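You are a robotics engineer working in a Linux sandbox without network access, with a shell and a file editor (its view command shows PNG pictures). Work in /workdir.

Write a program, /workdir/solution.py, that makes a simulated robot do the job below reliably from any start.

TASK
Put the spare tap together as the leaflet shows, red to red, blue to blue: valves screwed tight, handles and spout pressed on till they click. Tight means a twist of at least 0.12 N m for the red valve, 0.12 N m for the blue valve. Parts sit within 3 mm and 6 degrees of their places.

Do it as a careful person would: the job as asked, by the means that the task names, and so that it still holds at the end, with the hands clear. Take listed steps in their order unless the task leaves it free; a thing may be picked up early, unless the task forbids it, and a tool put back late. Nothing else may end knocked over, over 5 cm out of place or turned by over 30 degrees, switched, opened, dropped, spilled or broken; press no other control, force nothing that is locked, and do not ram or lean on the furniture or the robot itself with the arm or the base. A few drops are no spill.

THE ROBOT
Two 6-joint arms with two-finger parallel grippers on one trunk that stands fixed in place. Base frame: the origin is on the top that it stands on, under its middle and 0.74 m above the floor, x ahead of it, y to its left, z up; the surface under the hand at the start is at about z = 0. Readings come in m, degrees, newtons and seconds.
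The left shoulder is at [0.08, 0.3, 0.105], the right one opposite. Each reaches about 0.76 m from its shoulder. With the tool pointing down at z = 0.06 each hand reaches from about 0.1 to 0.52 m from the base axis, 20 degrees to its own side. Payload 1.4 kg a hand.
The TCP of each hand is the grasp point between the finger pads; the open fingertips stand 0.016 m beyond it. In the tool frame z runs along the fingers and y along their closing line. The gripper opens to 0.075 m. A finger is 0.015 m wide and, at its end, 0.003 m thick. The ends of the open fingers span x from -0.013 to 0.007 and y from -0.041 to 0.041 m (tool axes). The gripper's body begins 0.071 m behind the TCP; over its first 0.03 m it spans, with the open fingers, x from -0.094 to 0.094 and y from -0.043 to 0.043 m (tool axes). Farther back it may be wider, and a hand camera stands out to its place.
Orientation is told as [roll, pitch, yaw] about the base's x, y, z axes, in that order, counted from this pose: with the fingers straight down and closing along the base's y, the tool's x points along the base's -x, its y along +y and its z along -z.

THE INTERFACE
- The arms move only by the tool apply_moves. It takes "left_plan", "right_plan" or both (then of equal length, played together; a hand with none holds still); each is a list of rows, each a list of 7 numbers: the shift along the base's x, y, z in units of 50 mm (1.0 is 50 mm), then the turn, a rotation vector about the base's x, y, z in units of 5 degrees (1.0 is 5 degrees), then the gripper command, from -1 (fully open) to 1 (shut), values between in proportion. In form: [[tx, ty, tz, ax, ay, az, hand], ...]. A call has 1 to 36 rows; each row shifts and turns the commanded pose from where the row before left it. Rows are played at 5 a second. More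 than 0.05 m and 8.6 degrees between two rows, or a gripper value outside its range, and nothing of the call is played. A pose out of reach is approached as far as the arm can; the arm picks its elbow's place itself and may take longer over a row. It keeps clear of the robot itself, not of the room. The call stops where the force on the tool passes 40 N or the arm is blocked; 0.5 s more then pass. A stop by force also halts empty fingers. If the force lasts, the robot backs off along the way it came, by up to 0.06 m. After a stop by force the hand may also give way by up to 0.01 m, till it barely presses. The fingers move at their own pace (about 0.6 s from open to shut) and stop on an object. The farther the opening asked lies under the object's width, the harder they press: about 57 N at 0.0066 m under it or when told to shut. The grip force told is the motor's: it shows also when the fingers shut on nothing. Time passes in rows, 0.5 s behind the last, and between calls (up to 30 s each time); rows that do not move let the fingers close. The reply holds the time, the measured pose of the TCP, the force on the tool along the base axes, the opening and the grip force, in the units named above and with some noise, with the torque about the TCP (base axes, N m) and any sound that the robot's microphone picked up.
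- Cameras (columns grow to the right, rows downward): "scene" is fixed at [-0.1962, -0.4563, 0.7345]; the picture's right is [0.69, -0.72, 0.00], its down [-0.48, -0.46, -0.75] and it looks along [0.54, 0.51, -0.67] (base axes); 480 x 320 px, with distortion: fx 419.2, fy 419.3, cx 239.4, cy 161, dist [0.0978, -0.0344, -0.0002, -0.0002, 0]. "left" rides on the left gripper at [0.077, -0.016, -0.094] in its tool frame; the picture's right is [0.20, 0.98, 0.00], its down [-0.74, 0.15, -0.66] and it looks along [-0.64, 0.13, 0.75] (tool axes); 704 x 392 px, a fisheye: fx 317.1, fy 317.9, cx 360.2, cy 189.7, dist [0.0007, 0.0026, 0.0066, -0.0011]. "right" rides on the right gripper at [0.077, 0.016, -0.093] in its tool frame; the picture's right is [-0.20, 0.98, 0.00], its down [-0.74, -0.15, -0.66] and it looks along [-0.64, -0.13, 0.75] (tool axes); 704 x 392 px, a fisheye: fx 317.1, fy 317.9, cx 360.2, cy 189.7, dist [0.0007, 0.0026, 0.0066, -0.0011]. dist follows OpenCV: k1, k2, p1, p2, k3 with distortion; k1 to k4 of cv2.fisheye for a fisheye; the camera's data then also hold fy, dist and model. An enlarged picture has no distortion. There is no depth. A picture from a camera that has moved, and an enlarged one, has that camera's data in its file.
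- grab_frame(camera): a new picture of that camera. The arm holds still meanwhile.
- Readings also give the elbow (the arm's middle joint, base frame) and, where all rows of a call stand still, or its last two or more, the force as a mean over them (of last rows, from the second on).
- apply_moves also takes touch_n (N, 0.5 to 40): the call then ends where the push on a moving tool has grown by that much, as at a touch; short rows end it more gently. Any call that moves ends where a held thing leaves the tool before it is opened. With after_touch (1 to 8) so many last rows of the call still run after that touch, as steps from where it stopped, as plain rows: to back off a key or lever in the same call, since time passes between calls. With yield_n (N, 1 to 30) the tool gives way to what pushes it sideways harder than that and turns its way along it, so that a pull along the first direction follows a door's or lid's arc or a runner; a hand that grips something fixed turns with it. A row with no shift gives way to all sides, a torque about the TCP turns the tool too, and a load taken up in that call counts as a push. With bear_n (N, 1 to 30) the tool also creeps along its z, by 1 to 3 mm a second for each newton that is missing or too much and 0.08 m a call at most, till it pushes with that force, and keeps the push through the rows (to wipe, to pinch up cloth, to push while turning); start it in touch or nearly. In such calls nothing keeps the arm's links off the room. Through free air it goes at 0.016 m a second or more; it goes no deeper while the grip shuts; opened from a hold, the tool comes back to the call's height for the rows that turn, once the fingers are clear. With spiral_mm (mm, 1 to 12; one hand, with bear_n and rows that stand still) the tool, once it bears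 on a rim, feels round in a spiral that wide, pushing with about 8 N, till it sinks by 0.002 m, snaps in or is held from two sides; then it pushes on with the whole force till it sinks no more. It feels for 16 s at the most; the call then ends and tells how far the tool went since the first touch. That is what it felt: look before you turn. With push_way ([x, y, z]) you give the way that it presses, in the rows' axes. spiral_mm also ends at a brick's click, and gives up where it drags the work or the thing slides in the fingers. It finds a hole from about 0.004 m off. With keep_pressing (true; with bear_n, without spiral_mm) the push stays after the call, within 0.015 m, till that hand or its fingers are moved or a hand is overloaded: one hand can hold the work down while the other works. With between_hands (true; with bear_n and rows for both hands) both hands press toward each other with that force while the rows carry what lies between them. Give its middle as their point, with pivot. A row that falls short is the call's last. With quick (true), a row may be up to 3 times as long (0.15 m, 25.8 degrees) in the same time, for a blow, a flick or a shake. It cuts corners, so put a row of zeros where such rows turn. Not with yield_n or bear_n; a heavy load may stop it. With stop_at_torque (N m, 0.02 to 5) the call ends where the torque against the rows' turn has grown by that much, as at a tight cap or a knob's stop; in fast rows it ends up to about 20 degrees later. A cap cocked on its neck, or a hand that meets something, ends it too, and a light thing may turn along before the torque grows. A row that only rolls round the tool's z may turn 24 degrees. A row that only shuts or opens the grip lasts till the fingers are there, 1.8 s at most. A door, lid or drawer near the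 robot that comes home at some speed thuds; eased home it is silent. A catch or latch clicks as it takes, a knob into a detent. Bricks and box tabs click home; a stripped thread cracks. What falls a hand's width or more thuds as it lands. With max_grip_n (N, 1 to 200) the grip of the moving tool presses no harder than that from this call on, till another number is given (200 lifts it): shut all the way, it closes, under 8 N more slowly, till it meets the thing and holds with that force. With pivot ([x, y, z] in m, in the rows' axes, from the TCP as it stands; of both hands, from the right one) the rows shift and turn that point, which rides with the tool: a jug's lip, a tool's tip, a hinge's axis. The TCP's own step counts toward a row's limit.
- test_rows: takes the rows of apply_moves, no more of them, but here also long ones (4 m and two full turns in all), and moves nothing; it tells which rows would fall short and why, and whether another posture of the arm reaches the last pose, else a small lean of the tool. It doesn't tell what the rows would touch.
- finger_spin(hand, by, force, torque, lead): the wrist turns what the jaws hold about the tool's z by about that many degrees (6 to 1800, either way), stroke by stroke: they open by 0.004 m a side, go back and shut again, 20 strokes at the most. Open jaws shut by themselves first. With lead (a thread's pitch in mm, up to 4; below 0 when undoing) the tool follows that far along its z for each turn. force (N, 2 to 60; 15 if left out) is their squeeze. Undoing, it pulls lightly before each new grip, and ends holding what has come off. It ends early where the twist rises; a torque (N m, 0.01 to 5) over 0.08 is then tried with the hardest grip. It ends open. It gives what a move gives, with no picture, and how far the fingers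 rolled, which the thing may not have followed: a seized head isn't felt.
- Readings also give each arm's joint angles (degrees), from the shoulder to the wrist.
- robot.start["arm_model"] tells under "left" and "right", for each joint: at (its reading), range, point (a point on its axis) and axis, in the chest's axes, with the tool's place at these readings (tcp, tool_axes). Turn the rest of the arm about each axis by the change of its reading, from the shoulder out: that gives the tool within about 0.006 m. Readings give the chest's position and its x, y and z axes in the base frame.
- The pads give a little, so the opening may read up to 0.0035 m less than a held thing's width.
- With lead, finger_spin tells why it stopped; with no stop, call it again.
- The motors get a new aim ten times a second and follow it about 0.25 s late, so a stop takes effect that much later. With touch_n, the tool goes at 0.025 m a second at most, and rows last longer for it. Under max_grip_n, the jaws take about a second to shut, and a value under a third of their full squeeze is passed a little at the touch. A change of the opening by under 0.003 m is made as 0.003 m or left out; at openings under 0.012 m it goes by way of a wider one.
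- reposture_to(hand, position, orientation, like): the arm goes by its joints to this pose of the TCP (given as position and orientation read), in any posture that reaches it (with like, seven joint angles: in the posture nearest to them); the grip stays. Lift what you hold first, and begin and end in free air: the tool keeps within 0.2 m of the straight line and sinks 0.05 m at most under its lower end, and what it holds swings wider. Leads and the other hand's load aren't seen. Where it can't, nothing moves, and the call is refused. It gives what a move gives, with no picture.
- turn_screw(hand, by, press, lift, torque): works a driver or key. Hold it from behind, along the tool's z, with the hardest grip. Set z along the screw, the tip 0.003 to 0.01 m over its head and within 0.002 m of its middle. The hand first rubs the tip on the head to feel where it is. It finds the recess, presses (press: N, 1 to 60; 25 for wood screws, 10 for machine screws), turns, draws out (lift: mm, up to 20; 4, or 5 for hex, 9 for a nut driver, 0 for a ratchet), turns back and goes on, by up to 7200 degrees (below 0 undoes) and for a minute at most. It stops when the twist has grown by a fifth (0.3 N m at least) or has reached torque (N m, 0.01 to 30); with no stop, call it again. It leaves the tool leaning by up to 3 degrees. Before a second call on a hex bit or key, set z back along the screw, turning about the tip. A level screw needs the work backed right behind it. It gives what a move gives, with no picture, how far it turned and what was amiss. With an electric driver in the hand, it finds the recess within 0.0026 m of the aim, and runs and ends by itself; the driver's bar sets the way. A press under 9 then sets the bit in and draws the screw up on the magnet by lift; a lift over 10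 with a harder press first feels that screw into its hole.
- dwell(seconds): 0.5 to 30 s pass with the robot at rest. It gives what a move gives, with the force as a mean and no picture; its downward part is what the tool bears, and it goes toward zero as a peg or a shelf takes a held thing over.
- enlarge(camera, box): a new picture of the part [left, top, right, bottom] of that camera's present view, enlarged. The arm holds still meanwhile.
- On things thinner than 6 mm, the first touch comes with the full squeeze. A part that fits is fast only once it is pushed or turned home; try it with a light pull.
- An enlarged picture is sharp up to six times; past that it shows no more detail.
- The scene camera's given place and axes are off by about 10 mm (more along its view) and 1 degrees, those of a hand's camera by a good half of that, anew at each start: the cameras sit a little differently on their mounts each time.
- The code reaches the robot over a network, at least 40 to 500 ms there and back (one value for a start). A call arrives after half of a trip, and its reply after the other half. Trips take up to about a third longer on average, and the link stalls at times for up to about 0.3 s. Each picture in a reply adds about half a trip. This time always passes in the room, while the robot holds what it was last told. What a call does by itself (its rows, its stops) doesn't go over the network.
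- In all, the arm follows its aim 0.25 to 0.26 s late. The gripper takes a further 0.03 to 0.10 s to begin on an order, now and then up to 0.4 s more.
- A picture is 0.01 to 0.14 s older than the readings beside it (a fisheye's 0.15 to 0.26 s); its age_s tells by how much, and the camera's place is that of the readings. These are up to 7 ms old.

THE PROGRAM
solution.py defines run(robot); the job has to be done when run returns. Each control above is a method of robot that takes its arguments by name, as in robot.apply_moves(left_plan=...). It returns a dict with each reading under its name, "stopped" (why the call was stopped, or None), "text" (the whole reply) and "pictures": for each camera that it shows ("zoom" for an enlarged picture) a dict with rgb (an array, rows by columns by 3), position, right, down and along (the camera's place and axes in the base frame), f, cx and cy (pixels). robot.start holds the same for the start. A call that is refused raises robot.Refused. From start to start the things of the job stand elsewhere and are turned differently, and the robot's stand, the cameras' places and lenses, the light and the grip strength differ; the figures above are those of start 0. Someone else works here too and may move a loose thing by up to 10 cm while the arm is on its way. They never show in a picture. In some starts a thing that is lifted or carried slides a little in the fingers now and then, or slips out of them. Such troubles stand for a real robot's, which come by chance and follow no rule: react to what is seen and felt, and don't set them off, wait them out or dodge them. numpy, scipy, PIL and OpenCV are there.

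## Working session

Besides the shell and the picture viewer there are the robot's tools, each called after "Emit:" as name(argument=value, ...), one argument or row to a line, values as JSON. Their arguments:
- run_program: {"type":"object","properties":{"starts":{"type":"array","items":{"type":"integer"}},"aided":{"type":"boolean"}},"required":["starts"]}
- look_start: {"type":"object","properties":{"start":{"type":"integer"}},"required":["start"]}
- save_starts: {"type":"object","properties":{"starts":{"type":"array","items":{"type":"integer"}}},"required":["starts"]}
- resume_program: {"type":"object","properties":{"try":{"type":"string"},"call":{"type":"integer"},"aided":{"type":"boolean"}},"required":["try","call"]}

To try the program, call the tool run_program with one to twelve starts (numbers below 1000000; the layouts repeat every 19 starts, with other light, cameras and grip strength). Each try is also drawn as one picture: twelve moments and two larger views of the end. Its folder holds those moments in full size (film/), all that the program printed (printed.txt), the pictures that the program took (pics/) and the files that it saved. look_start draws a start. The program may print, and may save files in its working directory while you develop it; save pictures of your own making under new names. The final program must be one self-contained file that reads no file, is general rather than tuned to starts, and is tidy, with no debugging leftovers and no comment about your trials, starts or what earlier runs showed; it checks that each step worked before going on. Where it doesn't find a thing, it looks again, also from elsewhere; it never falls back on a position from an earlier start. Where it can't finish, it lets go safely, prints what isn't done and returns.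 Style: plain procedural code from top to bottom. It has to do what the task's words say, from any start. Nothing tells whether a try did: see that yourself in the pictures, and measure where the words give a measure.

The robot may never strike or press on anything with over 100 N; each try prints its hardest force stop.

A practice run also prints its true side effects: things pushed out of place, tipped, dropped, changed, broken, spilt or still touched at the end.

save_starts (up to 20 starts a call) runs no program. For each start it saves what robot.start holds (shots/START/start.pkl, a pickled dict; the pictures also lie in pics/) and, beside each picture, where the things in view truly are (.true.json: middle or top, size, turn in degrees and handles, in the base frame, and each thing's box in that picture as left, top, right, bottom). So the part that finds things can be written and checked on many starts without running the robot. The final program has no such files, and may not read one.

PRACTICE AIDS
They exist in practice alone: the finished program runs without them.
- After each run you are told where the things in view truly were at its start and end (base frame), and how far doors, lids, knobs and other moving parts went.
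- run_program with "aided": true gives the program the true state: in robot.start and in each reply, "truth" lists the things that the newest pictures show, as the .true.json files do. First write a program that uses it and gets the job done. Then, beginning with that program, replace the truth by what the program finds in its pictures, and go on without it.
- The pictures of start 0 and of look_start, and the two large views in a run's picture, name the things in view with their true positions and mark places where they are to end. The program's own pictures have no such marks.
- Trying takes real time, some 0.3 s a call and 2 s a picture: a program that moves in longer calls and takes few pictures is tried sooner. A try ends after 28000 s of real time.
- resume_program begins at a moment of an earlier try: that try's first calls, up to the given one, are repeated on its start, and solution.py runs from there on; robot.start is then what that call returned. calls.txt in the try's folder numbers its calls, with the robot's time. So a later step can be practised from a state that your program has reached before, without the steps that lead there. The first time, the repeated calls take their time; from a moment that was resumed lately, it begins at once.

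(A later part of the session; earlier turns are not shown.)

```bash
cd /workdir; sed -n 1,420p src/i_steps.py
```

```text
# ---------------------------------------------------------------- measuring a part

COLOURED = {"valve": np.vstack([r * about(2, np.arange(0, 360, 20) * DEG)[..., 0] + [0, 0, z]
                                for r, z in ((0.0093, 0.0033), (0.005, 0), (0.0065, 0.0373))]),
            "handle": 0.004 * about(2, np.arange(0, 360, 30) * DEG)[..., 0] + [0, 0, 0.026]}


def has_its_colour(cam, name, T):
    """False where the coloured places of a part are in sight and have another colour, or where wood shows in place of its chrome."""
    kind = kind_of(name)
    covered = model_mask(cam, KINDS[kind]["model"], T, 0) & ~cam["hidden"]
    if kind != "valve" and (is_wood(cam) & covered).sum() > 0.5 * covered.sum():
        return False
    if kind not in COLOURED:
        return True
    X = COLOURED[kind][in_sight(KINDS[kind]["model"], COLOURED[kind], apply(inv(T), cam["T"][:3, 3]))]
    uv = project(cam, apply(T, X))
    uv = uv[shows(cam, uv)]
    return len(uv) < 5 or sample(tint(cam, name.split()[0]), uv).mean() > 0.25


def match(job, cam, name, T, axes, spread, reach, rolls=(0,)):
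    """The pose of a part that is near T in a picture, and the share of its edges that were found."""
    model, view = KINDS[kind_of(name)]["model"], screened(job, cam, name)
    sight = unit(axes[:3, 3] - cam["T"][:3, 3])
    tries = []
    for depths in ((0, -4, 4), (-2, 2, -7, 7)):
        tries += [refit(view, model, T @ flat(0, 0, turn * DEG), axes, spread, reach, sight * depth * MM) for turn in rolls for depth in depths]
        fitted, quality, _ = max(tries, key=lambda found: found[1])
        if quality > 0.5 or quality < 0.2:
            break
    show(view, model, fitted, quality, T, axes)
    return fitted, quality * (name == job["arms"][cam["hand"]]["load"] or has_its_colour(cam, name, fitted))


SURE = 0.33


def measure(job, cam, name, T, axes, spread, reach, sure=SURE):
    """The pose of a part that is near T, from a picture and an enlargement of it, or None if it isn't there."""
    kind = kind_of(name)
    fitted, quality = match(job, cam, name, T, axes, spread, reach, KINDS[kind]["rolls"])
    if quality < sure:
        return None
    zoom = look_closer(job, cam, KINDS[kind]["model"], fitted)
    sight = unit(middle_of(name, fitted) - cam["T"][:3, 3])
    deeper = (middle_of(name, fitted) - middle_of(name, T)) @ sight
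    starts = [fitted] + [shifted(fitted, -deeper * sight)] * int(abs(deeper) > 0.005)
    fitted, quality = max((match(job, zoom, name, start, start @ inv(T) @ axes, np.array(spread) * 0.6, 16) for start in starts),
                          key=lambda found: found[1])
    return spun_as(kind, fitted, T) if quality > sure else None


def spun_as(kind, fitted, T):
    """A fitted pose; that of a round part is spun about its axis as T is."""
    return frame(fitted[:3, 3], swing(T[:3, 2], fitted[:3, 2]) @ T[:3, :3]) if kind in ("valve", "shroud") else fitted


LEEWAY = {"valve": (3, 4, 4, 8, 4, 12), "shroud": (4, 4, 3, 1, 1, 8), "handle": (4, 4, 3, 1, 1, 8), "spout": (4, 4, 3, 1.5, 1.5, 8)}


def measuring_axes(name, T):
    return T @ MIDDLES["valve"] if kind_of(name) == "valve" else frame(middle_of(name, T))


def measure_loose(job, cam, name, T, unsure=1.0):
    """Notes where a part is if it is near T, and tells whether it is."""
    T = measure(job, cam, name, T, measuring_axes(name, T), np.array(LEEWAY[kind_of(name)]) * unsure, 24, 0.4 if name == "spout" else SURE)
    if T is not None:
        sight = middle_of(name, T) - cam["T"][:3, 3]
        too_deep = max(-0.002 - lowest_point("spout", T), 0) if name == "spout" else 0
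        job["parts"][name] = shifted(T, too_deep * sight / sight[2])
    return T is not None


def sees_held(job, arm, cam):
    """Notes how a hand holds its load, and tells whether the picture shows that."""
    name, T = arm["load"], cam["tool"] @ arm["held"]
    y, z = cam["tool"][:3, 1], T[:3, 2]
    x = unit(np.cross(y, z)) if abs(y @ z) < 0.7 else T[:3, 0]
    axes = frame(cam["tool"][:3, 3], np.c_[x, np.cross(z, x), z])
    if kind_of(name) == "handle":
        T = frame(T[:3, 3], axes[:3, :3] @ about(2, -45 * DEG))
    T = measure(job, cam, name, T, axes, (4, 1.5, 4, 2, 8, 12), 24) if arm["gap"] > 0.003 else None
    if T is not None:
        arm["held"] = inv(cam["tool"]) @ T
    return T is not None


def measure_held(job, arm, cam):
    if not sees_held(job, arm, cam):
        raise Trouble(f"the {arm['load']} " + ("has slipped from the fingers" if arm["gap"] < 0.003 else "sits awry in the fingers"))


# ---------------------------------------------------------------- keeping track of the parts

SURVEY = ((8, -14, 96, 84, -42, -77), (-5, -14, 90, 72, 45, 105), (22, -30, 100, 80, 35, 110), (-20, -35, 98, 82, 35, 108),
          (-88, -37, 94, 82, 12, 111), PARKED)


def survey(job):
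    """Lifts both hands, looks the table over, and finds the tap and everything round it."""
    arms, cams = job["arms"].values(), []
    starts = {arm["hand"]: forward(arm["hand"], arm["q"]) for arm in arms}
    lifted = {hand: np.array([raised(T, 0.02), frame(T[:3, 3] * [1, 1, 0] + [-0.01, 0, 0.27], about(1, -33 * DEG) @ DOWN)])
              for hand, T in starts.items()}
    play(job, {hand: inverse(hand, T) for hand, T in lifted.items()})
    for posture in SURVEY:
        reply = play(job, {arm["hand"]: between(arm["q"], mirrored(arm["hand"], posture), 2 * DEG)[1:] for arm in arms}, rest=1)
        if reply["stopped"]:
            raise Trouble(f"the arms were stopped while looking round: {reply['stopped']}")
        cams += [look(job, arm) for arm in arms]
    for arm in arms:
        arm["mount"] = camera_mount(arm["hand"], [{**cam, "T": arm["mount"], "hidden": cam["blind"]} for cam in cams if cam["hand"] == arm["hand"]])
    find_tap(job, [aim_camera(job, cam) for cam in cams])
    job["things"]["leaflet"] = find_leaflet(cams)
    for cam in cams:
        mark_taken(job, cam)
    note_holder(job, cams)
    kit = find_board(job, cams, FILTER_BLOCK)
    if kit is not None:
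        job["things"]["kit"] = flat(*kit[:2, 3], wrap(yaw_of(kit), np.pi))
    for kind in FINDERS:
        for found in agreed(job, cams, kind):
            names = [f"{colour} {kind}" for colour in COLOURS if found["colour"] in (colour, None)]
            names = [name for name in names if name not in job["parts"]]
            if names:
                job["parts"][names[0]] = found["T"]


def look_round(job, postures):
    """Pictures of both hands' cameras from those of some postures high over the table for which there is room."""
    cams = []
    for hand, posture in product(HANDS, postures):
        arm, q = make_way(job, hand), mirrored(hand, posture)
        if clearance(arm, q, hand_balls(hand, OPEN), obstacles(job, hand)) > 0.02:
            arm["opening"] = OPEN
            travel(job, arm, q)
            cams.append(look(job, arm))
    return cams


def note_holder(job, cams):
    """Finds the holder anew, and the spout in it."""
    before = job["things"].pop("holder", None)
    holder = find_board(job, cams, HOLDER)
    if holder is None:
        guesses = [] if before is None or stands(before) else [before]
        holder = find_toppled_holder(cams, guesses + (list(toppled_guesses(job, cams)) if len(cams) > 1 else []))
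    if holder is not None and "spout" not in job["on_tap"]:
        spout, quality = find_spout(cams, holder)
        if quality > 0.58 or "spout" not in job["parts"] or sticks_in(before, job["parts"]["spout"]) and "spout" not in job["fallen"]:
            job["parts"]["spout"] = spout
            holder = min(flipped(holder), key=lambda T: apart(T @ SPOUT_HOLE, spout))
    if holder is not None or before is not None:
        job["things"]["holder"] = before if holder is None else holder


def leads(job, cams, name):
    """Poses at which the pictures suggest that a part may be, the likeliest first."""
    kind = kind_of(name)
    if kind == "spout":
        note_holder(job, cams)
        return [job["parts"][name]] if name in job["parts"] else []
    others = [T for other, T in job["parts"].items() if other != name and kind_of(other) == kind]
    return [found["T"] for found in agreed(job, cams, kind)
            if found["colour"] in (name.split()[0], None) and all(apart(found["T"], T) > 0.025 for T in others)][:3]


def plainly_in_view(job, cam, name, model, T):
    return apart(cam["T"], T) < 0.35 and len(edges_in(screened(job, cam, name), model, T)[0]) > 0.8 * len(
        edges_in({**cam, "hidden": np.zeros_like(cam["hidden"])}, model, T)[0]) and in_view(cam, model, T) > 0.6


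def check_neighbours(job, cam, but):
    """Follows the holder and the other loose parts in a picture, which may have been moved."""
    holder = job["things"].get("holder")
    if holder is not None and plainly_in_view(job, cam, "holder", HOLDER, holder):
        T, quality, _ = refit(screened(job, cam, "holder"), HOLDER, holder, holder, (6, 6, 3, 1, 1, 3), 20)
        show(screened(job, cam, "holder"), HOLDER, T, quality, holder, holder)
        if quality < 0.45:
            note_holder(job, [cam])
        else:
            job["things"]["holder"] = on_table(T) if stands(T) else T
    for name, T in list(job["parts"].items()):
        kind = kind_of(name)
        if name != but and name not in job["on_tap"] and plainly_in_view(job, cam, name, KINDS[kind]["model"], T):
            for lead in last_seen_or_leads(job, cam, name):
                fitted, quality = match(job, cam, name, lead, measuring_axes(name, lead), LEEWAY[kind], 16)
                if quality > SURE:
                    job["parts"][name] = shifted(lead, ((fitted - lead) @ MIDDLES[kind])[:3, 3] * [1, 1, 0]) if kind != "spout" else fitted
                    break


def last_seen_or_leads(job, cam, name):
    if name in job["parts"]:
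        yield job["parts"][name]
    yield from leads(job, [cam], name)


def hover(job, name, point, unlike=()):
    """A picture of a part at a point from close by, taken by the hand that sees it better."""
    distance = 0.28 if name == "spout" else 0.2 - 0.02 * (point[2] > 0.06)
    views = {hand: viewpoint(job["arms"][hand], point, distance, obstacles(job, hand), unlike) for hand in HANDS}
    hand = max(HANDS, key=lambda hand: views[hand][1])
    if views[hand][1] < -4:
        raise Trouble("no camera gets near enough")
    arm = make_way(job, hand)
    arm["opening"] = OPEN
    travel(job, arm, views[hand][0])
    cam = look(job, arm)
    sight_tap(job, cam)
    return cam


def unexplained_edges(job, cam, name):
    """The picture with all known things but one part hidden, except for the boards' tops, and its pixels that lie on an edge."""
    solids = screened(job, cam, name)["screen"]
    boxes = [solid for solid in solids if solid["kind"] == "box"]
    known = model_mask(cam, boxes, np.eye(4), 6)
    for solid in boxes:
        known &= ~hull_mask(cam, apply(solid["T"], (solid["half"] - [0.005, 0.005, 0]) * list(product((-1, 1), (-1, 1), [1]))))
    known |= cam["hidden"] | cam["taken"] | model_mask(cam, [solid for solid in solids if solid["kind"] != "box"], np.eye(4), 5)
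    F = cv2.GaussianBlur(cam["features"], (0, 0), 0.8)
    return {**cam, "hidden": known}, np.hypot(norm(cv2.Sobel(F, -1, 1, 0), axis=2), norm(cv2.Sobel(F, -1, 0, 1), axis=2)) > 0.36


def busy_places(job, cams, name):
    """Points on the table round which the pictures show many edges that no known thing accounts for, the busiest first."""
    cell, radius, busy, seen = 0.002, KINDS[kind_of(name)]["radius"], 0, 0
    for cam in cams:
        view, edges = unexplained_edges(job, cam, name)
        (on_edge, X), (in_picture, _) = (from_above(view, image, 0.014, cell) for image in (edges, np.ones(edges.shape)))
        busy, seen = busy + on_edge, seen + in_picture
    share = cv2.blur(busy / np.maximum(seen, 1), (5, 5))
    share, places = cv2.GaussianBlur(share * (share > 0.4), (0, 0), 0.55 * radius / cell), []
    while share.max() > 0.04:
        places.append(X[np.unravel_index(share.argmax(), share.shape)])
        share[norm(X - places[-1], axis=-1) < 1.5 * radius] = 0
    blocks = scenery(job, name)
    return [p for p in places if room_to(blocks, p[None] + 0.02 * UP, 0.0) > 0]


def resting_guesses(job, cam, name, point):
    """For each way in which a small part can rest near a point, the poses that agree best with a picture."""
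    kind, view = kind_of(name), screened(job, cam, name)
    radius = KINDS[kind]["radius"]
    reach = int(0.8 * radius * cam["f"][0] / norm(point - cam["T"][:3, 3]))
    levels = (0, 0.023) if room_to(fixtures(job), point[None], 0.0) < radius / 2 else (0,)
    for (tilt, spin), level in product(KINDS[kind]["rests"], levels):
        rest, tried = raised(resting(kind, tilt, spin), level), []
        height = middle_of(name, rest)[2]
        for yaw in np.arange(0, 360, 10) * DEG:
            T = flat(*on_level(cam, project(cam, point), height)[:2], yaw) @ rest
            score, slid = slide(view, KINDS[kind]["model"], T, reach)
            tried.append((score, shifted(T, on_level(cam, project(cam, middle_of(name, slid)), height) - middle_of(name, T))))
        yield from (T for _, T in sorted(tried, key=lambda pair: -pair[0])[:3])


def spout_guesses(cams, point):
    """A fallen spout may lean on things anyhow: breeds poses whose middle line runs along bundles of edges and ends in brass."""
    line = np.vstack([np.linspace([0, 0, -0.018], [0, 0, 0.07], 9), SPOUT_LINE[1:]]) - MIDDLES["spout"][:3, 3]
    ways, spigot = unit(np.gradient(line, axis=0)), np.where(np.arange(len(line)) < 2, 1, -1)
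    fields = [cv2.GaussianBlur(np.dstack([edge_field(cam, 1.0), tint(cam, "brass")]), (0, 0), 4) for cam in cams]

    def fitness(poses):
        score = 0
        for cam, field in zip(cams, fields):
            uv, n = with_normals(cam, poses, line, ways)
            xx, xy, brass = np.moveaxis(sample(field, uv), -1, 0)
            agreement = xx * (n[..., 0] ** 2 - n[..., 1] ** 2) + xy * 2 * n[..., 0] * n[..., 1] + brass * spigot
            score += np.where(shows(cam, uv), agreement, 0.15).mean(1)
        return score

    for tilt, spin in KINDS["spout"]["rests"]:
        poses = frame(point, about(2, CHANCE.random(12000) * 2 * np.pi) @ resting("spout", tilt, spin)[:3, :3])
        yield from breed(poses, line, (0.006, 0.04), fitness) @ inv(MIDDLES["spout"])


def trust(job, name, T):
    """A sighting counts the less, the oftener the part couldn't be taken when it seemed to lie like that."""
    return 0.87 ** sum(other == name and norm(middle_of(name, T) - middle_of(name, pose)) < 0.025 and T[:3, 2] @ pose[:3, 2] > 0.9
                       for other, pose in job["doubts"])


def likeliest(job, cams, zooms, name, guesses):
    """Fits a part to pictures from each of these poses; gives the best fit's quality and pose."""
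    kind, found = kind_of(name), []
    views, zooms = ([screened(job, cam, name) for cam in some_cams] for some_cams in (cams, zooms))
    for T in guesses:
        axes, tilt = frame(middle_of(name, T)), (8 if kind == "spout" else 3) * DEG
        model = placed(KINDS[kind]["model"], inv(axes) @ T)
        fitted = fit(views, model, axes, [0.006] * 3 + [tilt, tilt, 8 * DEG], (7, 5, 3.5, 2.5))[0]
        quality = np.mean([fit([zoom], model, fitted, [0.002] * 3 + [DEG] * 3, (7, 5, 3.5, 2.5, 1.5))[1] for zoom in zooms])
        T = spun_as(kind, fitted @ inv(axes) @ T, T)
        found.append((quality * trust(job, name, T) * all(has_its_colour(cam, name, T) for cam in cams), T))
    quality, T = max(found, key=lambda pair: pair[0])
    show(zooms[0], KINDS[kind]["model"], T, quality, T, T)
    dbg("likeliest", name, np.round(sorted(q for q, _ in found)[::-1][:12], 2), middle_of(name, T) / MM, T[2, :3])
    return quality, T


def recognise(job, cam, name, point, hunches):
    """How surely a part lies anyhow near a point, and its pose, from this picture and one from another side."""
    kind = kind_of(name)
    round_about = [box((0, 0, 0), [0.9 * KINDS[kind]["radius"] / MM] * 3)], frame(point)
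    zoom = look_closer(job, cam, *round_about)
    second = hover(job, name, point, [cam["T"][:3, 3]])
    cams, zooms = [aim_camera(job, cam), second], [aim_camera(job, zoom), look_closer(job, second, *round_about)]
    guesses = spout_guesses(cams, point) if kind == "spout" else (T for cam in cams for T in resting_guesses(job, cam, name, point))
    quality, T = likeliest(job, cams, zooms, name, hunches + list(guesses))
    return quality, raised(T, -lowest_point(kind, T)) if lowest_point(kind, T) < 0.003 else T


def search_near(job, cam, name, point):
    """How surely a part is near a point, as it was last seen or in any other way, and its pose."""
    kind = kind_of(name)
    near = 0.04 + KINDS[kind]["radius"]
    hunches = [T for T in last_seen_or_leads(job, cam, name) if norm(middle_of(name, T) - point) < near]
    if hunches and name not in job["fallen"] and not props_holder(job, name):
        best = max(hunches, key=lambda T: match(job, cam, name, T, measuring_axes(name, T), LEEWAY[kind], 24, KINDS[kind]["rolls"])[1])
        if measure_loose(job, cam, name, best, 1.5):
            return 0.65 * trust(job, name, job["parts"][name]), job["parts"][name]
    centres = [middle_of(name, T) for T in hunches if T[2, 3] > 0.05 or props_holder(job, name)] + busy_places(job, [cam], name)
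    centres = sorted(centres, key=lambda p: norm(p - point))[:1] + [middle_of(name, T) for T in hunches[1:]]
    centres = [p for p in centres if norm(p - point) < near]
    return recognise(job, cam, name, centres[0], hunches) if centres else (0.0, None)


def locate(job, name):
    """Finds a part from close by: where it was last seen, near there, or wherever a new survey shows something.

    The more places have been searched, the less clear the best sighting so far has to be."""
    def likely_places(cams, count):
        for p in [middle_of(name, T) for T in leads(job, cams, name)] + busy_places(job, cams, name)[:count]:
            if all(norm((p - other)[:2]) > 0.025 for other in searched + places):
                places.append(p)

    places = [middle_of(name, job["parts"][name])] if name in job["parts"] else []
    searched, rounds, best = [], [SURVEY, OUTSKIRTS], (0.0, None)
    for _ in range(16):
        while rounds and not places:
            likely_places(look_round(job, rounds.pop(0)), 5)
        if not places:
            break
        searched.append(places.pop(0))
        try:
            cam = hover(job, name, searched[-1])
            best = max(best, search_near(job, cam, name, searched[-1]), key=lambda sighting: sighting[0])
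            if best[0] > max(0.46 - 0.025 * len(searched), 0.34):
                job["parts"][name] = best[1]
                job["fallen"].discard(name)
                return check_neighbours(job, aim_camera(job, cam), name)
            likely_places([cam], 2 * (len(searched) < 3))
        except Trouble as trouble:
            searched.pop()
            print(f"{name}: {trouble}")
    raise Lost(f"the {name} is nowhere to be seen")


OUTSKIRTS = ((-57, -9, 80, 62, 17, 115), (-110, -40, 112, 82, 45, 90))


# ---------------------------------------------------------------- taking a part and putting it down

def grip(job, name, plan):
    """Comes up to a part, looking at it on the way, and shuts the fingers on it."""
    arm = make_way(job, plan["hand"])
    grasp = inv(job["parts"][name]) @ plan["start"] @ plan["tool"]
    stand_off = backed(job["parts"][name] @ grasp, STAND_OFF)
    arm["failed"].append(job["parts"][name] @ grasp)
    set_opening(job, arm, plan["opening"])
    travel(job, arm, motor_posture(arm, stand_off))
    try:
        for distance in (0.018, 0.0):
            if not measure_loose(job, look(job, arm), name, job["parts"][name]):
                raise Trouble(f"the {name} isn't where it was")
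            settle_at(job, arm, backed(job["parts"][name] @ grasp, distance))
        set_opening(job, arm, 0.0, max_grip_n=200)
        dbg("gap", arm["gap"], plan["width"], arm["force"])
        if abs(arm["gap"] - plan["width"]) > min(0.0065, plan["width"] / 2):
            raise Trouble(f"the fingers missed the {name}")
    except Trouble:
        set_opening(job, arm, plan["opening"])
        glide(job, arm, stand_off, rest=2)
        raise
    arm.update(load=name, held=inv(plan["tool"]), failed=[])
    return arm


def lift(job, arm, height):
    glide(job, arm, raised(tool_of(arm), height), 0.3, 2)
    measure_held(job, arm, look(job, arm))


def holder_rise(job, cam, hole, height):
    """How far the holder has come up with the spout, which is lifted out of its hole by that height."""
    view, body = screened(job, cam, "holder"), frame([0.07, 0, -0.027])
    fits = [refit(view, HOLDER, T @ body, T, (3, 3, 3, 2, 2, 5), 12)
            for T in (hole @ frame([0, 0, rise], about(1, rise / 0.17)) for rise in np.linspace(0, height, 4))]
    dbg("holder rise", [(round(f[1], 2), round((f[0] @ inv(body))[2, 3] / MM - 27)) for f in fits])
    rises = [((T @ inv(body))[2, 3] - 0.027, quality) for T, quality, _ in fits]
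    return max(rises, key=lambda pair: pair[1] + 0.08 * (pair[0] < 0.008))[0]


def draw_out(job, arm):
    """Eases the spout out of its hole, leaning toward the holder's far end: else the holder jams on the spigot and comes along."""
    measure_held(job, arm, look(job, arm))
    spout = tool_of(arm) @ arm["held"]
    along = np.arctan2(*(job["things"]["holder"] - spout)[1::-1, 3])
    hole = flat(*apply(spout, [0, 0, -0.008])[:2], along, 0.027)
    upright = frame([0, 0, 0.008]) @ inv(hole) @ flat(*hole[:2, 3], yaw_of(spout), spout[2, 3]) @ inv(arm["held"])
    height = 0.0
    for sideways in (0, 2, -2, 3.5, -3.5, 0):
        leaning_tool = hole @ frame([0, 0, -0.008], about(0, sideways * DEG) @ about(1, 2.5 * DEG)) @ upright
        rise = 0.0
        while rise < 0.008:
            if height > 0.03:
```

```bash
cd /workdir; sed -n 420,810p src/i_steps.py; cat src/j_run.py
```

```text
            if height > 0.03:
                return
            for step in np.arange(0, 0.0181, 0.003):
                glide(job, arm, raised(leaning_tool, height + step), 0.2, 2)
            height += step
            rise = holder_rise(job, look(job, arm), hole, height)
        height = max(height - rise, 0)
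        glide(job, arm, raised(leaning_tool, height), 0.2, 2)
    let_go(job, arm, spout)
    raise Trouble("the spout sticks in its holder")


def follow_holder(job, cam, guesses):
    """Notes the pose of the toppled holder, which is near one of these."""
    view = screened(job, cam, "holder")
    fits = [refit(view, HOLDER, T, T @ SPOUT_HOLE, (2, 4, 4, 2, 4, 1), 12) for T in guesses]
    T, quality, _ = max(fits, key=lambda found: found[1])
    show(view, HOLDER, T, quality, guesses[0], guesses[0] @ SPOUT_HOLE)
    job["things"]["holder"] = T if quality > 0.4 else guesses[0]
    return job["things"]["holder"]


def slide_out(job, arm):
    """Frees the spout from a holder that stands on end and leans on it: stands that up straight, then eases the spigot out level.

    The spigot goes up and down a little on its way, so that the holder keeps finding its feet."""
    cam = look(job, arm)
    measure_held(job, arm, cam)
    holder, tool = follow_holder(job, cam, [job["things"]["holder"]]), tool_of(arm)
    spout = tool @ arm["held"]
    foot = flat(*apply(holder, [-0.1, 0, 0.027])[:2], np.arctan2(holder[1, 2], holder[0, 2]))

    def tipped(angle):
        return foot @ frame(R=about(1, angle)) @ inv(foot)

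    straight = tipped(np.arcsin(holder[2, 2])) @ holder
    righted = tipped(np.linspace(0, np.arcsin(spout[2, 2]) + 1 * DEG, 20)) @ tool
    dbg("slide", holder[2, 2] / DEG, spout[2, 2] / DEG, untwist(inv(holder @ SPOUT_HOLE) @ spout) * SC, (righted[-1] @ arm["held"])[2, 3] / MM)
    follow(job, arm, righted, 0.05, 2)
    pulled = 0.0
    for _ in range(8):
        settle_at(job, arm, shifted(righted[-1], pulled * foot[:3, 0]))
        cam = look(job, arm)
        measure_held(job, arm, cam)
        holder = follow_holder(job, cam, [shifted(tipped(lean * DEG) @ straight, drag * foot[:3, 0]) for lean in (0, 5) for drag in (0, pulled / 2)])
        out = apply(inv(holder @ SPOUT_HOLE), (tool_of(arm) @ arm["held"])[:3, 3])
        dbg("   out", pulled / MM, out / MM, "lean", holder[2, 2] / DEG, "drag", (inv(foot) @ holder)[0, 3] / MM)
        if out[2] > 0.029:
            return
        for k in range(4):
            pulled += 0.0015
            glide(job, arm, shifted(righted[-1], pulled * foot[:3, 0] + UP * 0.0012 * (-1) ** k), 0.1, 1)
    raise Trouble("the spout sticks in its holder")


def let_go(job, arm, pose):
    job["parts"][arm["load"]], arm["load"] = pose, None
    set_opening(job, arm, arm["gap"] + 0.016)
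    glide(job, arm, backed(tool_of(arm), 0.035), 0.3, 2)


def put_down(job, arm, pose):
    """Sets the held part down, or lets it go just over the table where it is to tip onto its feet."""
    name = arm["load"]
    spigot = 0.023 * (name == "spout" and stands(pose))
    tips = "releases" in KINDS[kind_of(name)] and (pose[2, 2] < 0.99 or pose[2, 3] > 0.005)
    travel(job, arm, motor_posture(arm, raised(pose, 0.035) @ inv(arm["held"])))
    seen = sees_held(job, arm, look(job, arm))
    if arm["gap"] < 0.003:
        raise Trouble(f"the {name} has slipped from the fingers")
    if seen or tips:
        settle_at(job, arm, raised(pose, 0.001 if tips else spigot + 0.007) @ inv(arm["held"]), 0.0015)
    if tips:
        job["fallen"].add(name)
    else:
        press(job, arm, 2, int(height_over(arm, pose) / 0.003) + 7)
    if spigot and height_over(arm, pose) > 0.012:
        press(job, arm, 4, 10, spiral_mm=6)
    dbg("put down", untwist(inv(pose) @ tool_of(arm) @ arm["held"]) * SC)
    let_go(job, arm, pose)


def turn_in_holder(job, arm, pose):
    spout = tool_of(arm) @ arm["held"]
    turned = spout @ flat(0, 0, np.linspace(0, wrap(yaw_of(pose) - yaw_of(spout)), 30))
    follow(job, arm, turned @ inv(arm["held"]), 0.5, 1)
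    let_go(job, arm, turned[-1])


# ---------------------------------------------------------------- putting a part on the tap

def tap_in(job, cam):
    """The tap as this picture shows it or, where too little of it shows, as the earlier ones did."""
    tap = sight_tap(job, cam)
    return job["tap"] if tap is None else tap


def sight_place(job, arm, place, helper=None):
    """Measures the held part, and gives its place on the tap as the hand's camera sees it; a helper's camera may look on from aside."""
    cam = look(job, arm)
    tap = tap_in(job, cam)
    measure_held(job, arm, cam)
    if helper is not None:
        from_camera, aside = inv(cam["T"]) @ tap, look(job, helper)
        sighted = tap_in(job, aside)
        tap = aim_camera(job, cam)["T"] @ from_camera
        aside["T"] = tap @ inv(sighted) @ aside["T"]
        name, T = arm["load"], cam["tool"] @ arm["held"]
        model, T = KINDS[kind_of(name)]["model"], match(job, aside, name, T, T, (3, 3, 3, 2, 2, 2), 12)[0]
        views = [screened(job, view, name) for view in (cam, aside, {**look_closer(job, aside, model, T), "T": aside["T"]})]
        T, quality, _ = fit(views, model, T, [0.003] * 3 + [2 * DEG] * 3, (7, 5, 3.5, 2.5, 1.5, 1.1))
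        show(views[2], model, T, quality, cam["tool"] @ arm["held"], cam["tool"] @ arm["held"])
        show(views[0], model, T, quality, cam["tool"] @ arm["held"], cam["tool"] @ arm["held"])
        if quality > SURE:
            arm["held"] = inv(cam["tool"]) @ T
    return tap @ place


def line_up(job, arm, place, height, helper=None):
    """Brings the held part to a height over its place on the tap, and gives that place as the hand's camera sees it."""
    for _ in range(6):
        seen = sight_place(job, arm, place, helper)
        miss = untwist(inv(raised(seen, height)) @ tool_of(arm) @ arm["held"])
        dbg("miss", miss * SC)
        if norm(miss[:2]) < 0.0009 and abs(miss[2]) < 0.002 and norm(miss[3:]) < 2 * DEG:
            return seen
        if norm(miss[:2]) > 0.003 and miss[2] < 0.004:
            settle_at(job, arm, raised(seen, height + 0.006) @ inv(arm["held"]), 0.002)
        settle_load(job, arm, raised(seen, height))
    if norm(miss[:2]) > 0.002 or norm(miss[3:]) > 4 * DEG:
        raise Trouble(f"the {arm['load']} can't be lined up with its place")
    return seen


def height_over(arm, place):
    dbg("   at", untwist(inv(place) @ tool_of(arm) @ arm["held"]) * SC)
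    return (tool_of(arm) @ arm["held"] - place)[2, 3]


def clicks(job, arm):
    """Pushes straight down harder and harder till the held part is heard to click home, then eases off."""
    pushed, heard = 0, False
    while not heard and pushed < 40 and arm["force"][2] < 27:
        reply = bear_down(job, arm, 3)
        dbg("   push", pushed + 3, arm["force"], reply[arm["hand"] + "_torque"])
        pushed = 0 if reply["stopped"] else pushed + 3
        heard = any(sound in line for line in reply["text"].splitlines() if "heard" in line for sound in ("snap", "click"))
        if reply["stopped"]:
            break
    bear_down(job, arm, -pushed)
    dbg("   eased", arm["force"])
    return heard


def onlooker(job, arm, point):
    """The other arm, brought to where its camera sees a point under the held part from aside; None where it has no room."""
    helper, name = job["arms"][other_hand(arm["hand"])], arm["load"]
    lowered = raised(tool_of(arm) @ arm["held"], -KINDS[kind_of(name)]["way_in"])
    blocks = obstacles(job, helper["hand"], None, arm["q"]) + part_blocks(kind_of(name), lowered)
    views = [viewpoint(helper, point, distance, blocks, tilts=(40, 50, 60)) for distance in (0.24, 0.3)]
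    q, merit = max(views, key=lambda view: view[1])
    dbg("onlooker", [round(view[1], 2) for view in views])
    if merit < -4:
        return None
    helper["opening"] = OPEN
    travel(job, helper, q)
    return helper


def goes_into_socket(job, arm, place):
    """Lets a spout that is held by the fingertips down in small steps, and tells whether it has gone into its socket.

    Held so, its spigot is out of the hand's own view, so the other hand looks on."""
    helper = onlooker(job, arm, (job["tap"] @ place)[:3, 3] + 0.02 * UP)
    seen = line_up(job, arm, place, 0.0275, helper)
    mark(job, "lined_lying", hand=arm["hand"], seen=seen, place=place)
    for _ in range(8):
        shift_load(job, arm, [*(seen - tool_of(arm) @ arm["held"])[:2, 3], -0.002])
        dbg("   step", untwist(inv(seen) @ tool_of(arm) @ arm["held"]) * SC)
    for options in ({}, {"spiral_mm": 3}):
        press(job, arm, 4, 10, **options)
        off = inv(sight_place(job, arm, place, helper)) @ tool_of(arm) @ arm["held"]
        dbg("socket", untwist(off) * SC)
        if off[2, 3] < 0.011 and norm(off[:2, 3]) < 0.005:
            return True
    return False


def sinks(job, arm, place):
    """Lets the held part down onto its place, feeling for the way in if need be, and tells whether it has gone in."""
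    name = arm["load"]
    for mouth in KINDS[kind_of(name)]["mouths"]:
        seen = line_up(job, arm, place, mouth + 0.0035)
    mark(job, "lined_" + name.replace(" ", "_"), hand=arm["hand"], seen=seen, place=place)
    rim = mouth - 0.005
    press(job, arm, 4, 16)
    if height_over(arm, seen) > rim:
        press(job, arm, 8, 10, spiral_mm=4)
    if arm["gap"] < 0.003:
        raise Trouble(f"the {name} has slipped from the fingers")
    return height_over(arm, seen) < rim


def finish_seating(job, arm, place):
    name = arm["load"]
    if kind_of(name) in ("handle", "spout"):
        seen = sight_place(job, arm, place)
        T = tool_of(arm) @ arm["held"]
        dbg("   sunk", untwist(inv(seen) @ T) * SC)
        glide(job, arm, T @ flat(0, 0, -yaw_of(inv(seen) @ T)) @ inv(arm["held"]), 0.3, 2)
        if clicks(job, arm):
            job["clicked"].add(name)
    job["on_tap"].add(name)
    let_go(job, arm, raised(job["tap"] @ place, THREAD * (kind_of(name) == "valve")))


def put_on(job, arm):
    name = arm["load"]
    kind = kind_of(name)
    for _ in range(3):
        seats = seats_for(job, name)
        score = seat_ease(arm, kind, as_held(arm), seats, obstacles(job, arm["hand"], name))[:, 0]
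        pose = handiest(arm, seats, score - turn_to_go(job, name, seats))
        place = inv(job["tap"]) @ pose
        travel(job, make_way(job, arm["hand"]), motor_posture(arm, raised(pose, KINDS[kind]["way_in"] + 0.004) @ inv(arm["held"])))
        mark(job, "over_" + name.replace(" ", "_"), hand=arm["hand"], place=place)
        if name == "spout" and not stands(job["parts"][name]):
            if goes_into_socket(job, arm, place):
                return let_go(job, arm, raised(job["tap"] @ place, 0.003))
        elif sinks(job, arm, place):
            return finish_seating(job, arm, place)
        lift(job, arm, KINDS[kind]["way_in"] + 0.004 - height_over(arm, job["tap"] @ place))
    raise Trouble(f"the {name} doesn't go onto its place")


def off_its_seat(job, cam, name):
    """How far a part on the tap is from its seat: shift and turn in the seat's axes."""
    tap, seats = tap_in(job, cam), seat(job["tap"], name) @ KINDS[kind_of(name)]["seat_turns"]
    place = tap @ inv(job["tap"]) @ min(seats, key=lambda T: abs(yaw_of(inv(T) @ job["parts"][name])))
    for height in (0, 0.008):
        T = measure(job, cam, name, raised(place, height), raised(place, height), (2, 2, 4, 2, 2, 12), 12)
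        if T is not None:
            dbg("seat", name, untwist(inv(place) @ T) * SC)
            job["parts"][name] = job["tap"] @ inv(tap) @ T
            return untwist(inv(place) @ T)
    job["on_tap"].discard(name)
    raise Trouble(f"the {name} isn't on the tap")


TIGHT = 0.35


def screw_tight(job, name):
    """Turns a valve down stroke by stroke with a light grip, then with a hard one till the wrist bears the twist."""
    plan = plan_strokes(job, name)
    dbg({k: v for k, v in plan.items() if k != "tool"}, plan["tool"][:3, 2])
    arm = make_way(job, plan["hand"])
    tap, left, twist_borne = job["tap"], THREAD, 0.0

    def tool(turn, height):
        return seat(tap, name) @ flat(0, 0, -np.asarray(turn), height) @ plan["tool"]

    def turned():
        return wrap(-yaw_of(inv(seat(tap, name)) @ tool_of(arm) @ inv(plan["tool"])) - 1.0) + 1.0

    def roll(to, sink, pace, **options):
        return follow(job, arm, tool(np.linspace(turned(), to, 40), np.linspace(left, left - sink, 40)), pace, **options)

    set_opening(job, arm, 0.05)
    travel(job, arm, motor_posture(arm, tool(0, left) @ frame(plan["way"])))
    for _ in range(2):
        cam = look(job, arm)
        tap = tap_in(job, cam)
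        settle_at(job, arm, tool(0, left), 0.001)
    for _ in range(int(1.7 * THREAD / PITCH * 2 * np.pi / plan["span"])):
        set_opening(job, arm, 0.0, max_grip_n=18)
        if not 0.018 < arm["gap"] < 0.03:
            break
        reply = roll(plan["span"], 0.001, 1.0, stop_at_torque=0.12)
        left = max(left - PITCH * turned() / (2 * np.pi), 0)
        dbg("stroke", arm["gap"], round(turned() / DEG), round(left / MM, 1), arm["force"])
        if reply["stopped"]:
            set_opening(job, arm, 0.0, max_grip_n=200)
            while twist_borne < TIGHT and turned() < plan["span"] + SPARE_TURN - 5 * DEG:
                twist_borne = roll(turned() + 3 * DEG, 0, 0.5, rest=2)[arm["hand"] + "_torque"][2]
                dbg("twist", twist_borne, arm["gap"], round(turned() / DEG), arm["force"])
        set_opening(job, arm, 0.04)
        roll(0, 0, 1.0)
        if twist_borne >= TIGHT:
            break
        settle_at(job, arm, tool(0, left), 0.0015)
    set_opening(job, arm, 0.05)
    glide(job, arm, tool(0, THREAD) @ frame(plan["way"]), 0.3, 2)
    off = off_its_seat(job, look(job, arm), name)
    job["parts"][name] = seat(job["tap"], name)
    if twist_borne < TIGHT or off[2] > 0.0025:
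        raise Trouble(f"the {name} isn't tight yet")


def sits_right(job, name):
    kind = kind_of(name)
    cam = hover(job, name, middle_of(name, job["parts"][name]))
    off = off_its_seat(job, cam, name)
    down = abs(off[2]) < 0.003 if kind == "shroud" else name in job["clicked"] and abs(off[2]) < 0.007
    return down and np.abs(off[:2]).max() < 0.005 and np.abs(off[3:]).max() < 4.5 * DEG


# ---------------------------------------------------------------- the job

def note_slip(job, arm):
    """A part that has left the fingers is looked for under the hand: on its seat, or on the table."""
    name, arm["load"] = arm["load"], None
    T, place = tool_of(arm) @ arm["held"], seat(job["tap"], name)
    if norm((T - place)[:2, 3]) < 0.02:
        job["parts"][name] = flat(*place[:2, 3], yaw_of(T), place[2, 3] + 0.005)
    else:
        job["parts"][name] = shifted(job["parts"][name], (T - job["parts"][name])[:3, 3] * [1, 1, 0])
    job["fallen"].add(name)


def free_hands(job):
    """After trouble: puts down what a hand still holds, and opens the fingers."""
    for arm in job["arms"].values():
        if arm["load"] is not None and arm["gap"] < 0.003:
            note_slip(job, arm)
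        if arm["load"] is not None:
            name = make_way(job, arm["hand"])["load"]
            spots, costs = releases(kind_of(name), job["parts"][name], free_spots(job, name))
            score = pick_ease(arm, as_held(arm), spots, obstacles(job, arm["hand"], name), -0.006)[:, 0]
            put_down(job, arm, handiest(arm, spots, score - np.minimum(costs, 2.5)))


def bring(job, name):
    """Brings a part onto the tap, by way of other spots if it has to."""
    for _ in range(6):
        locate(job, name)
        T, kind = job["parts"][name], kind_of(name)
        if kind == "valve" and stands(T) and apart(T, seat(job["tap"], name)) < 0.012:
            return job["on_tap"].add(name)
        job["doubts"].append((name, T))
        plan = plan_transfer(job, name)
        dbg(name, {k: v for k, v in plan.items() if np.ndim(v) == 0}, plan["tool"][2, :3], plan["end"][:3, 3])
        arm = grip(job, name, plan)
        job["doubts"].clear()
        if name == "spout" and stands(T) and not plan["to_seat"]:
            turn_in_holder(job, arm, plan["end"])
            continue
        if props_holder(job, name):
            slide_out(job, arm)
        if name == "spout" and stands(T) and T[2, 3] < 0.05:
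            draw_out(job, arm)
            lift(job, arm, 0.0)
        else:
            lift(job, arm, KINDS[kind]["way_in"] if stands(T) and T[2, 3] > 0.05 else LIFT)
        if plan["to_seat"]:
            put_on(job, arm)
        else:
            put_down(job, arm, plan["end"])
        if name in job["on_tap"]:
            return
    raise Trouble(f"no spot suits the {name}")


def fit_part(job, name):
    """Tries till a part is on the tap as it should be, and tells whether it is."""
    tries_left = 12
    while tries_left > 0:
        tries_left -= 1
        try:
            free_hands(job)
            if name not in job["on_tap"]:
                bring(job, name)
            mark(job, "on_" + name.replace(" ", "_"))
            if kind_of(name) == "valve":
                screw_tight(job, name)
                return True
            if sits_right(job, name):
                return True
            job["on_tap"].discard(name)
            job["clicked"].discard(name)
            print(f"{name}: it doesn't sit right yet")
        except Trouble as trouble:
            tries_left -= 4 * isinstance(trouble, Lost)
            print(f"{name}: {trouble}")
    return False


ORDER = [f"{colour} {kind}" for kind in ("valve", "shroud", "handle") for colour in COLOURS] + ["spout"]


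def clear_hands(job):
    """Lets go of everything and takes both hands out of the way."""
    for step in [free_hands] + [lambda job, hand=hand: make_way(job, hand) for hand in HANDS]:
        try:
            step(job)
        except Trouble as trouble:
            print(trouble)


def run(robot):
    job, to_do = new_job(robot), list(ORDER)
    try:
        survey(job)
    except Trouble as trouble:
        print(f"nothing is done: {trouble}")
        return
    while to_do and fit_part(job, to_do[0]):
        to_do.pop(0)
    clear_hands(job)
    print("not done: " + ", ".join(to_do) if to_do else "the tap is put together")
```

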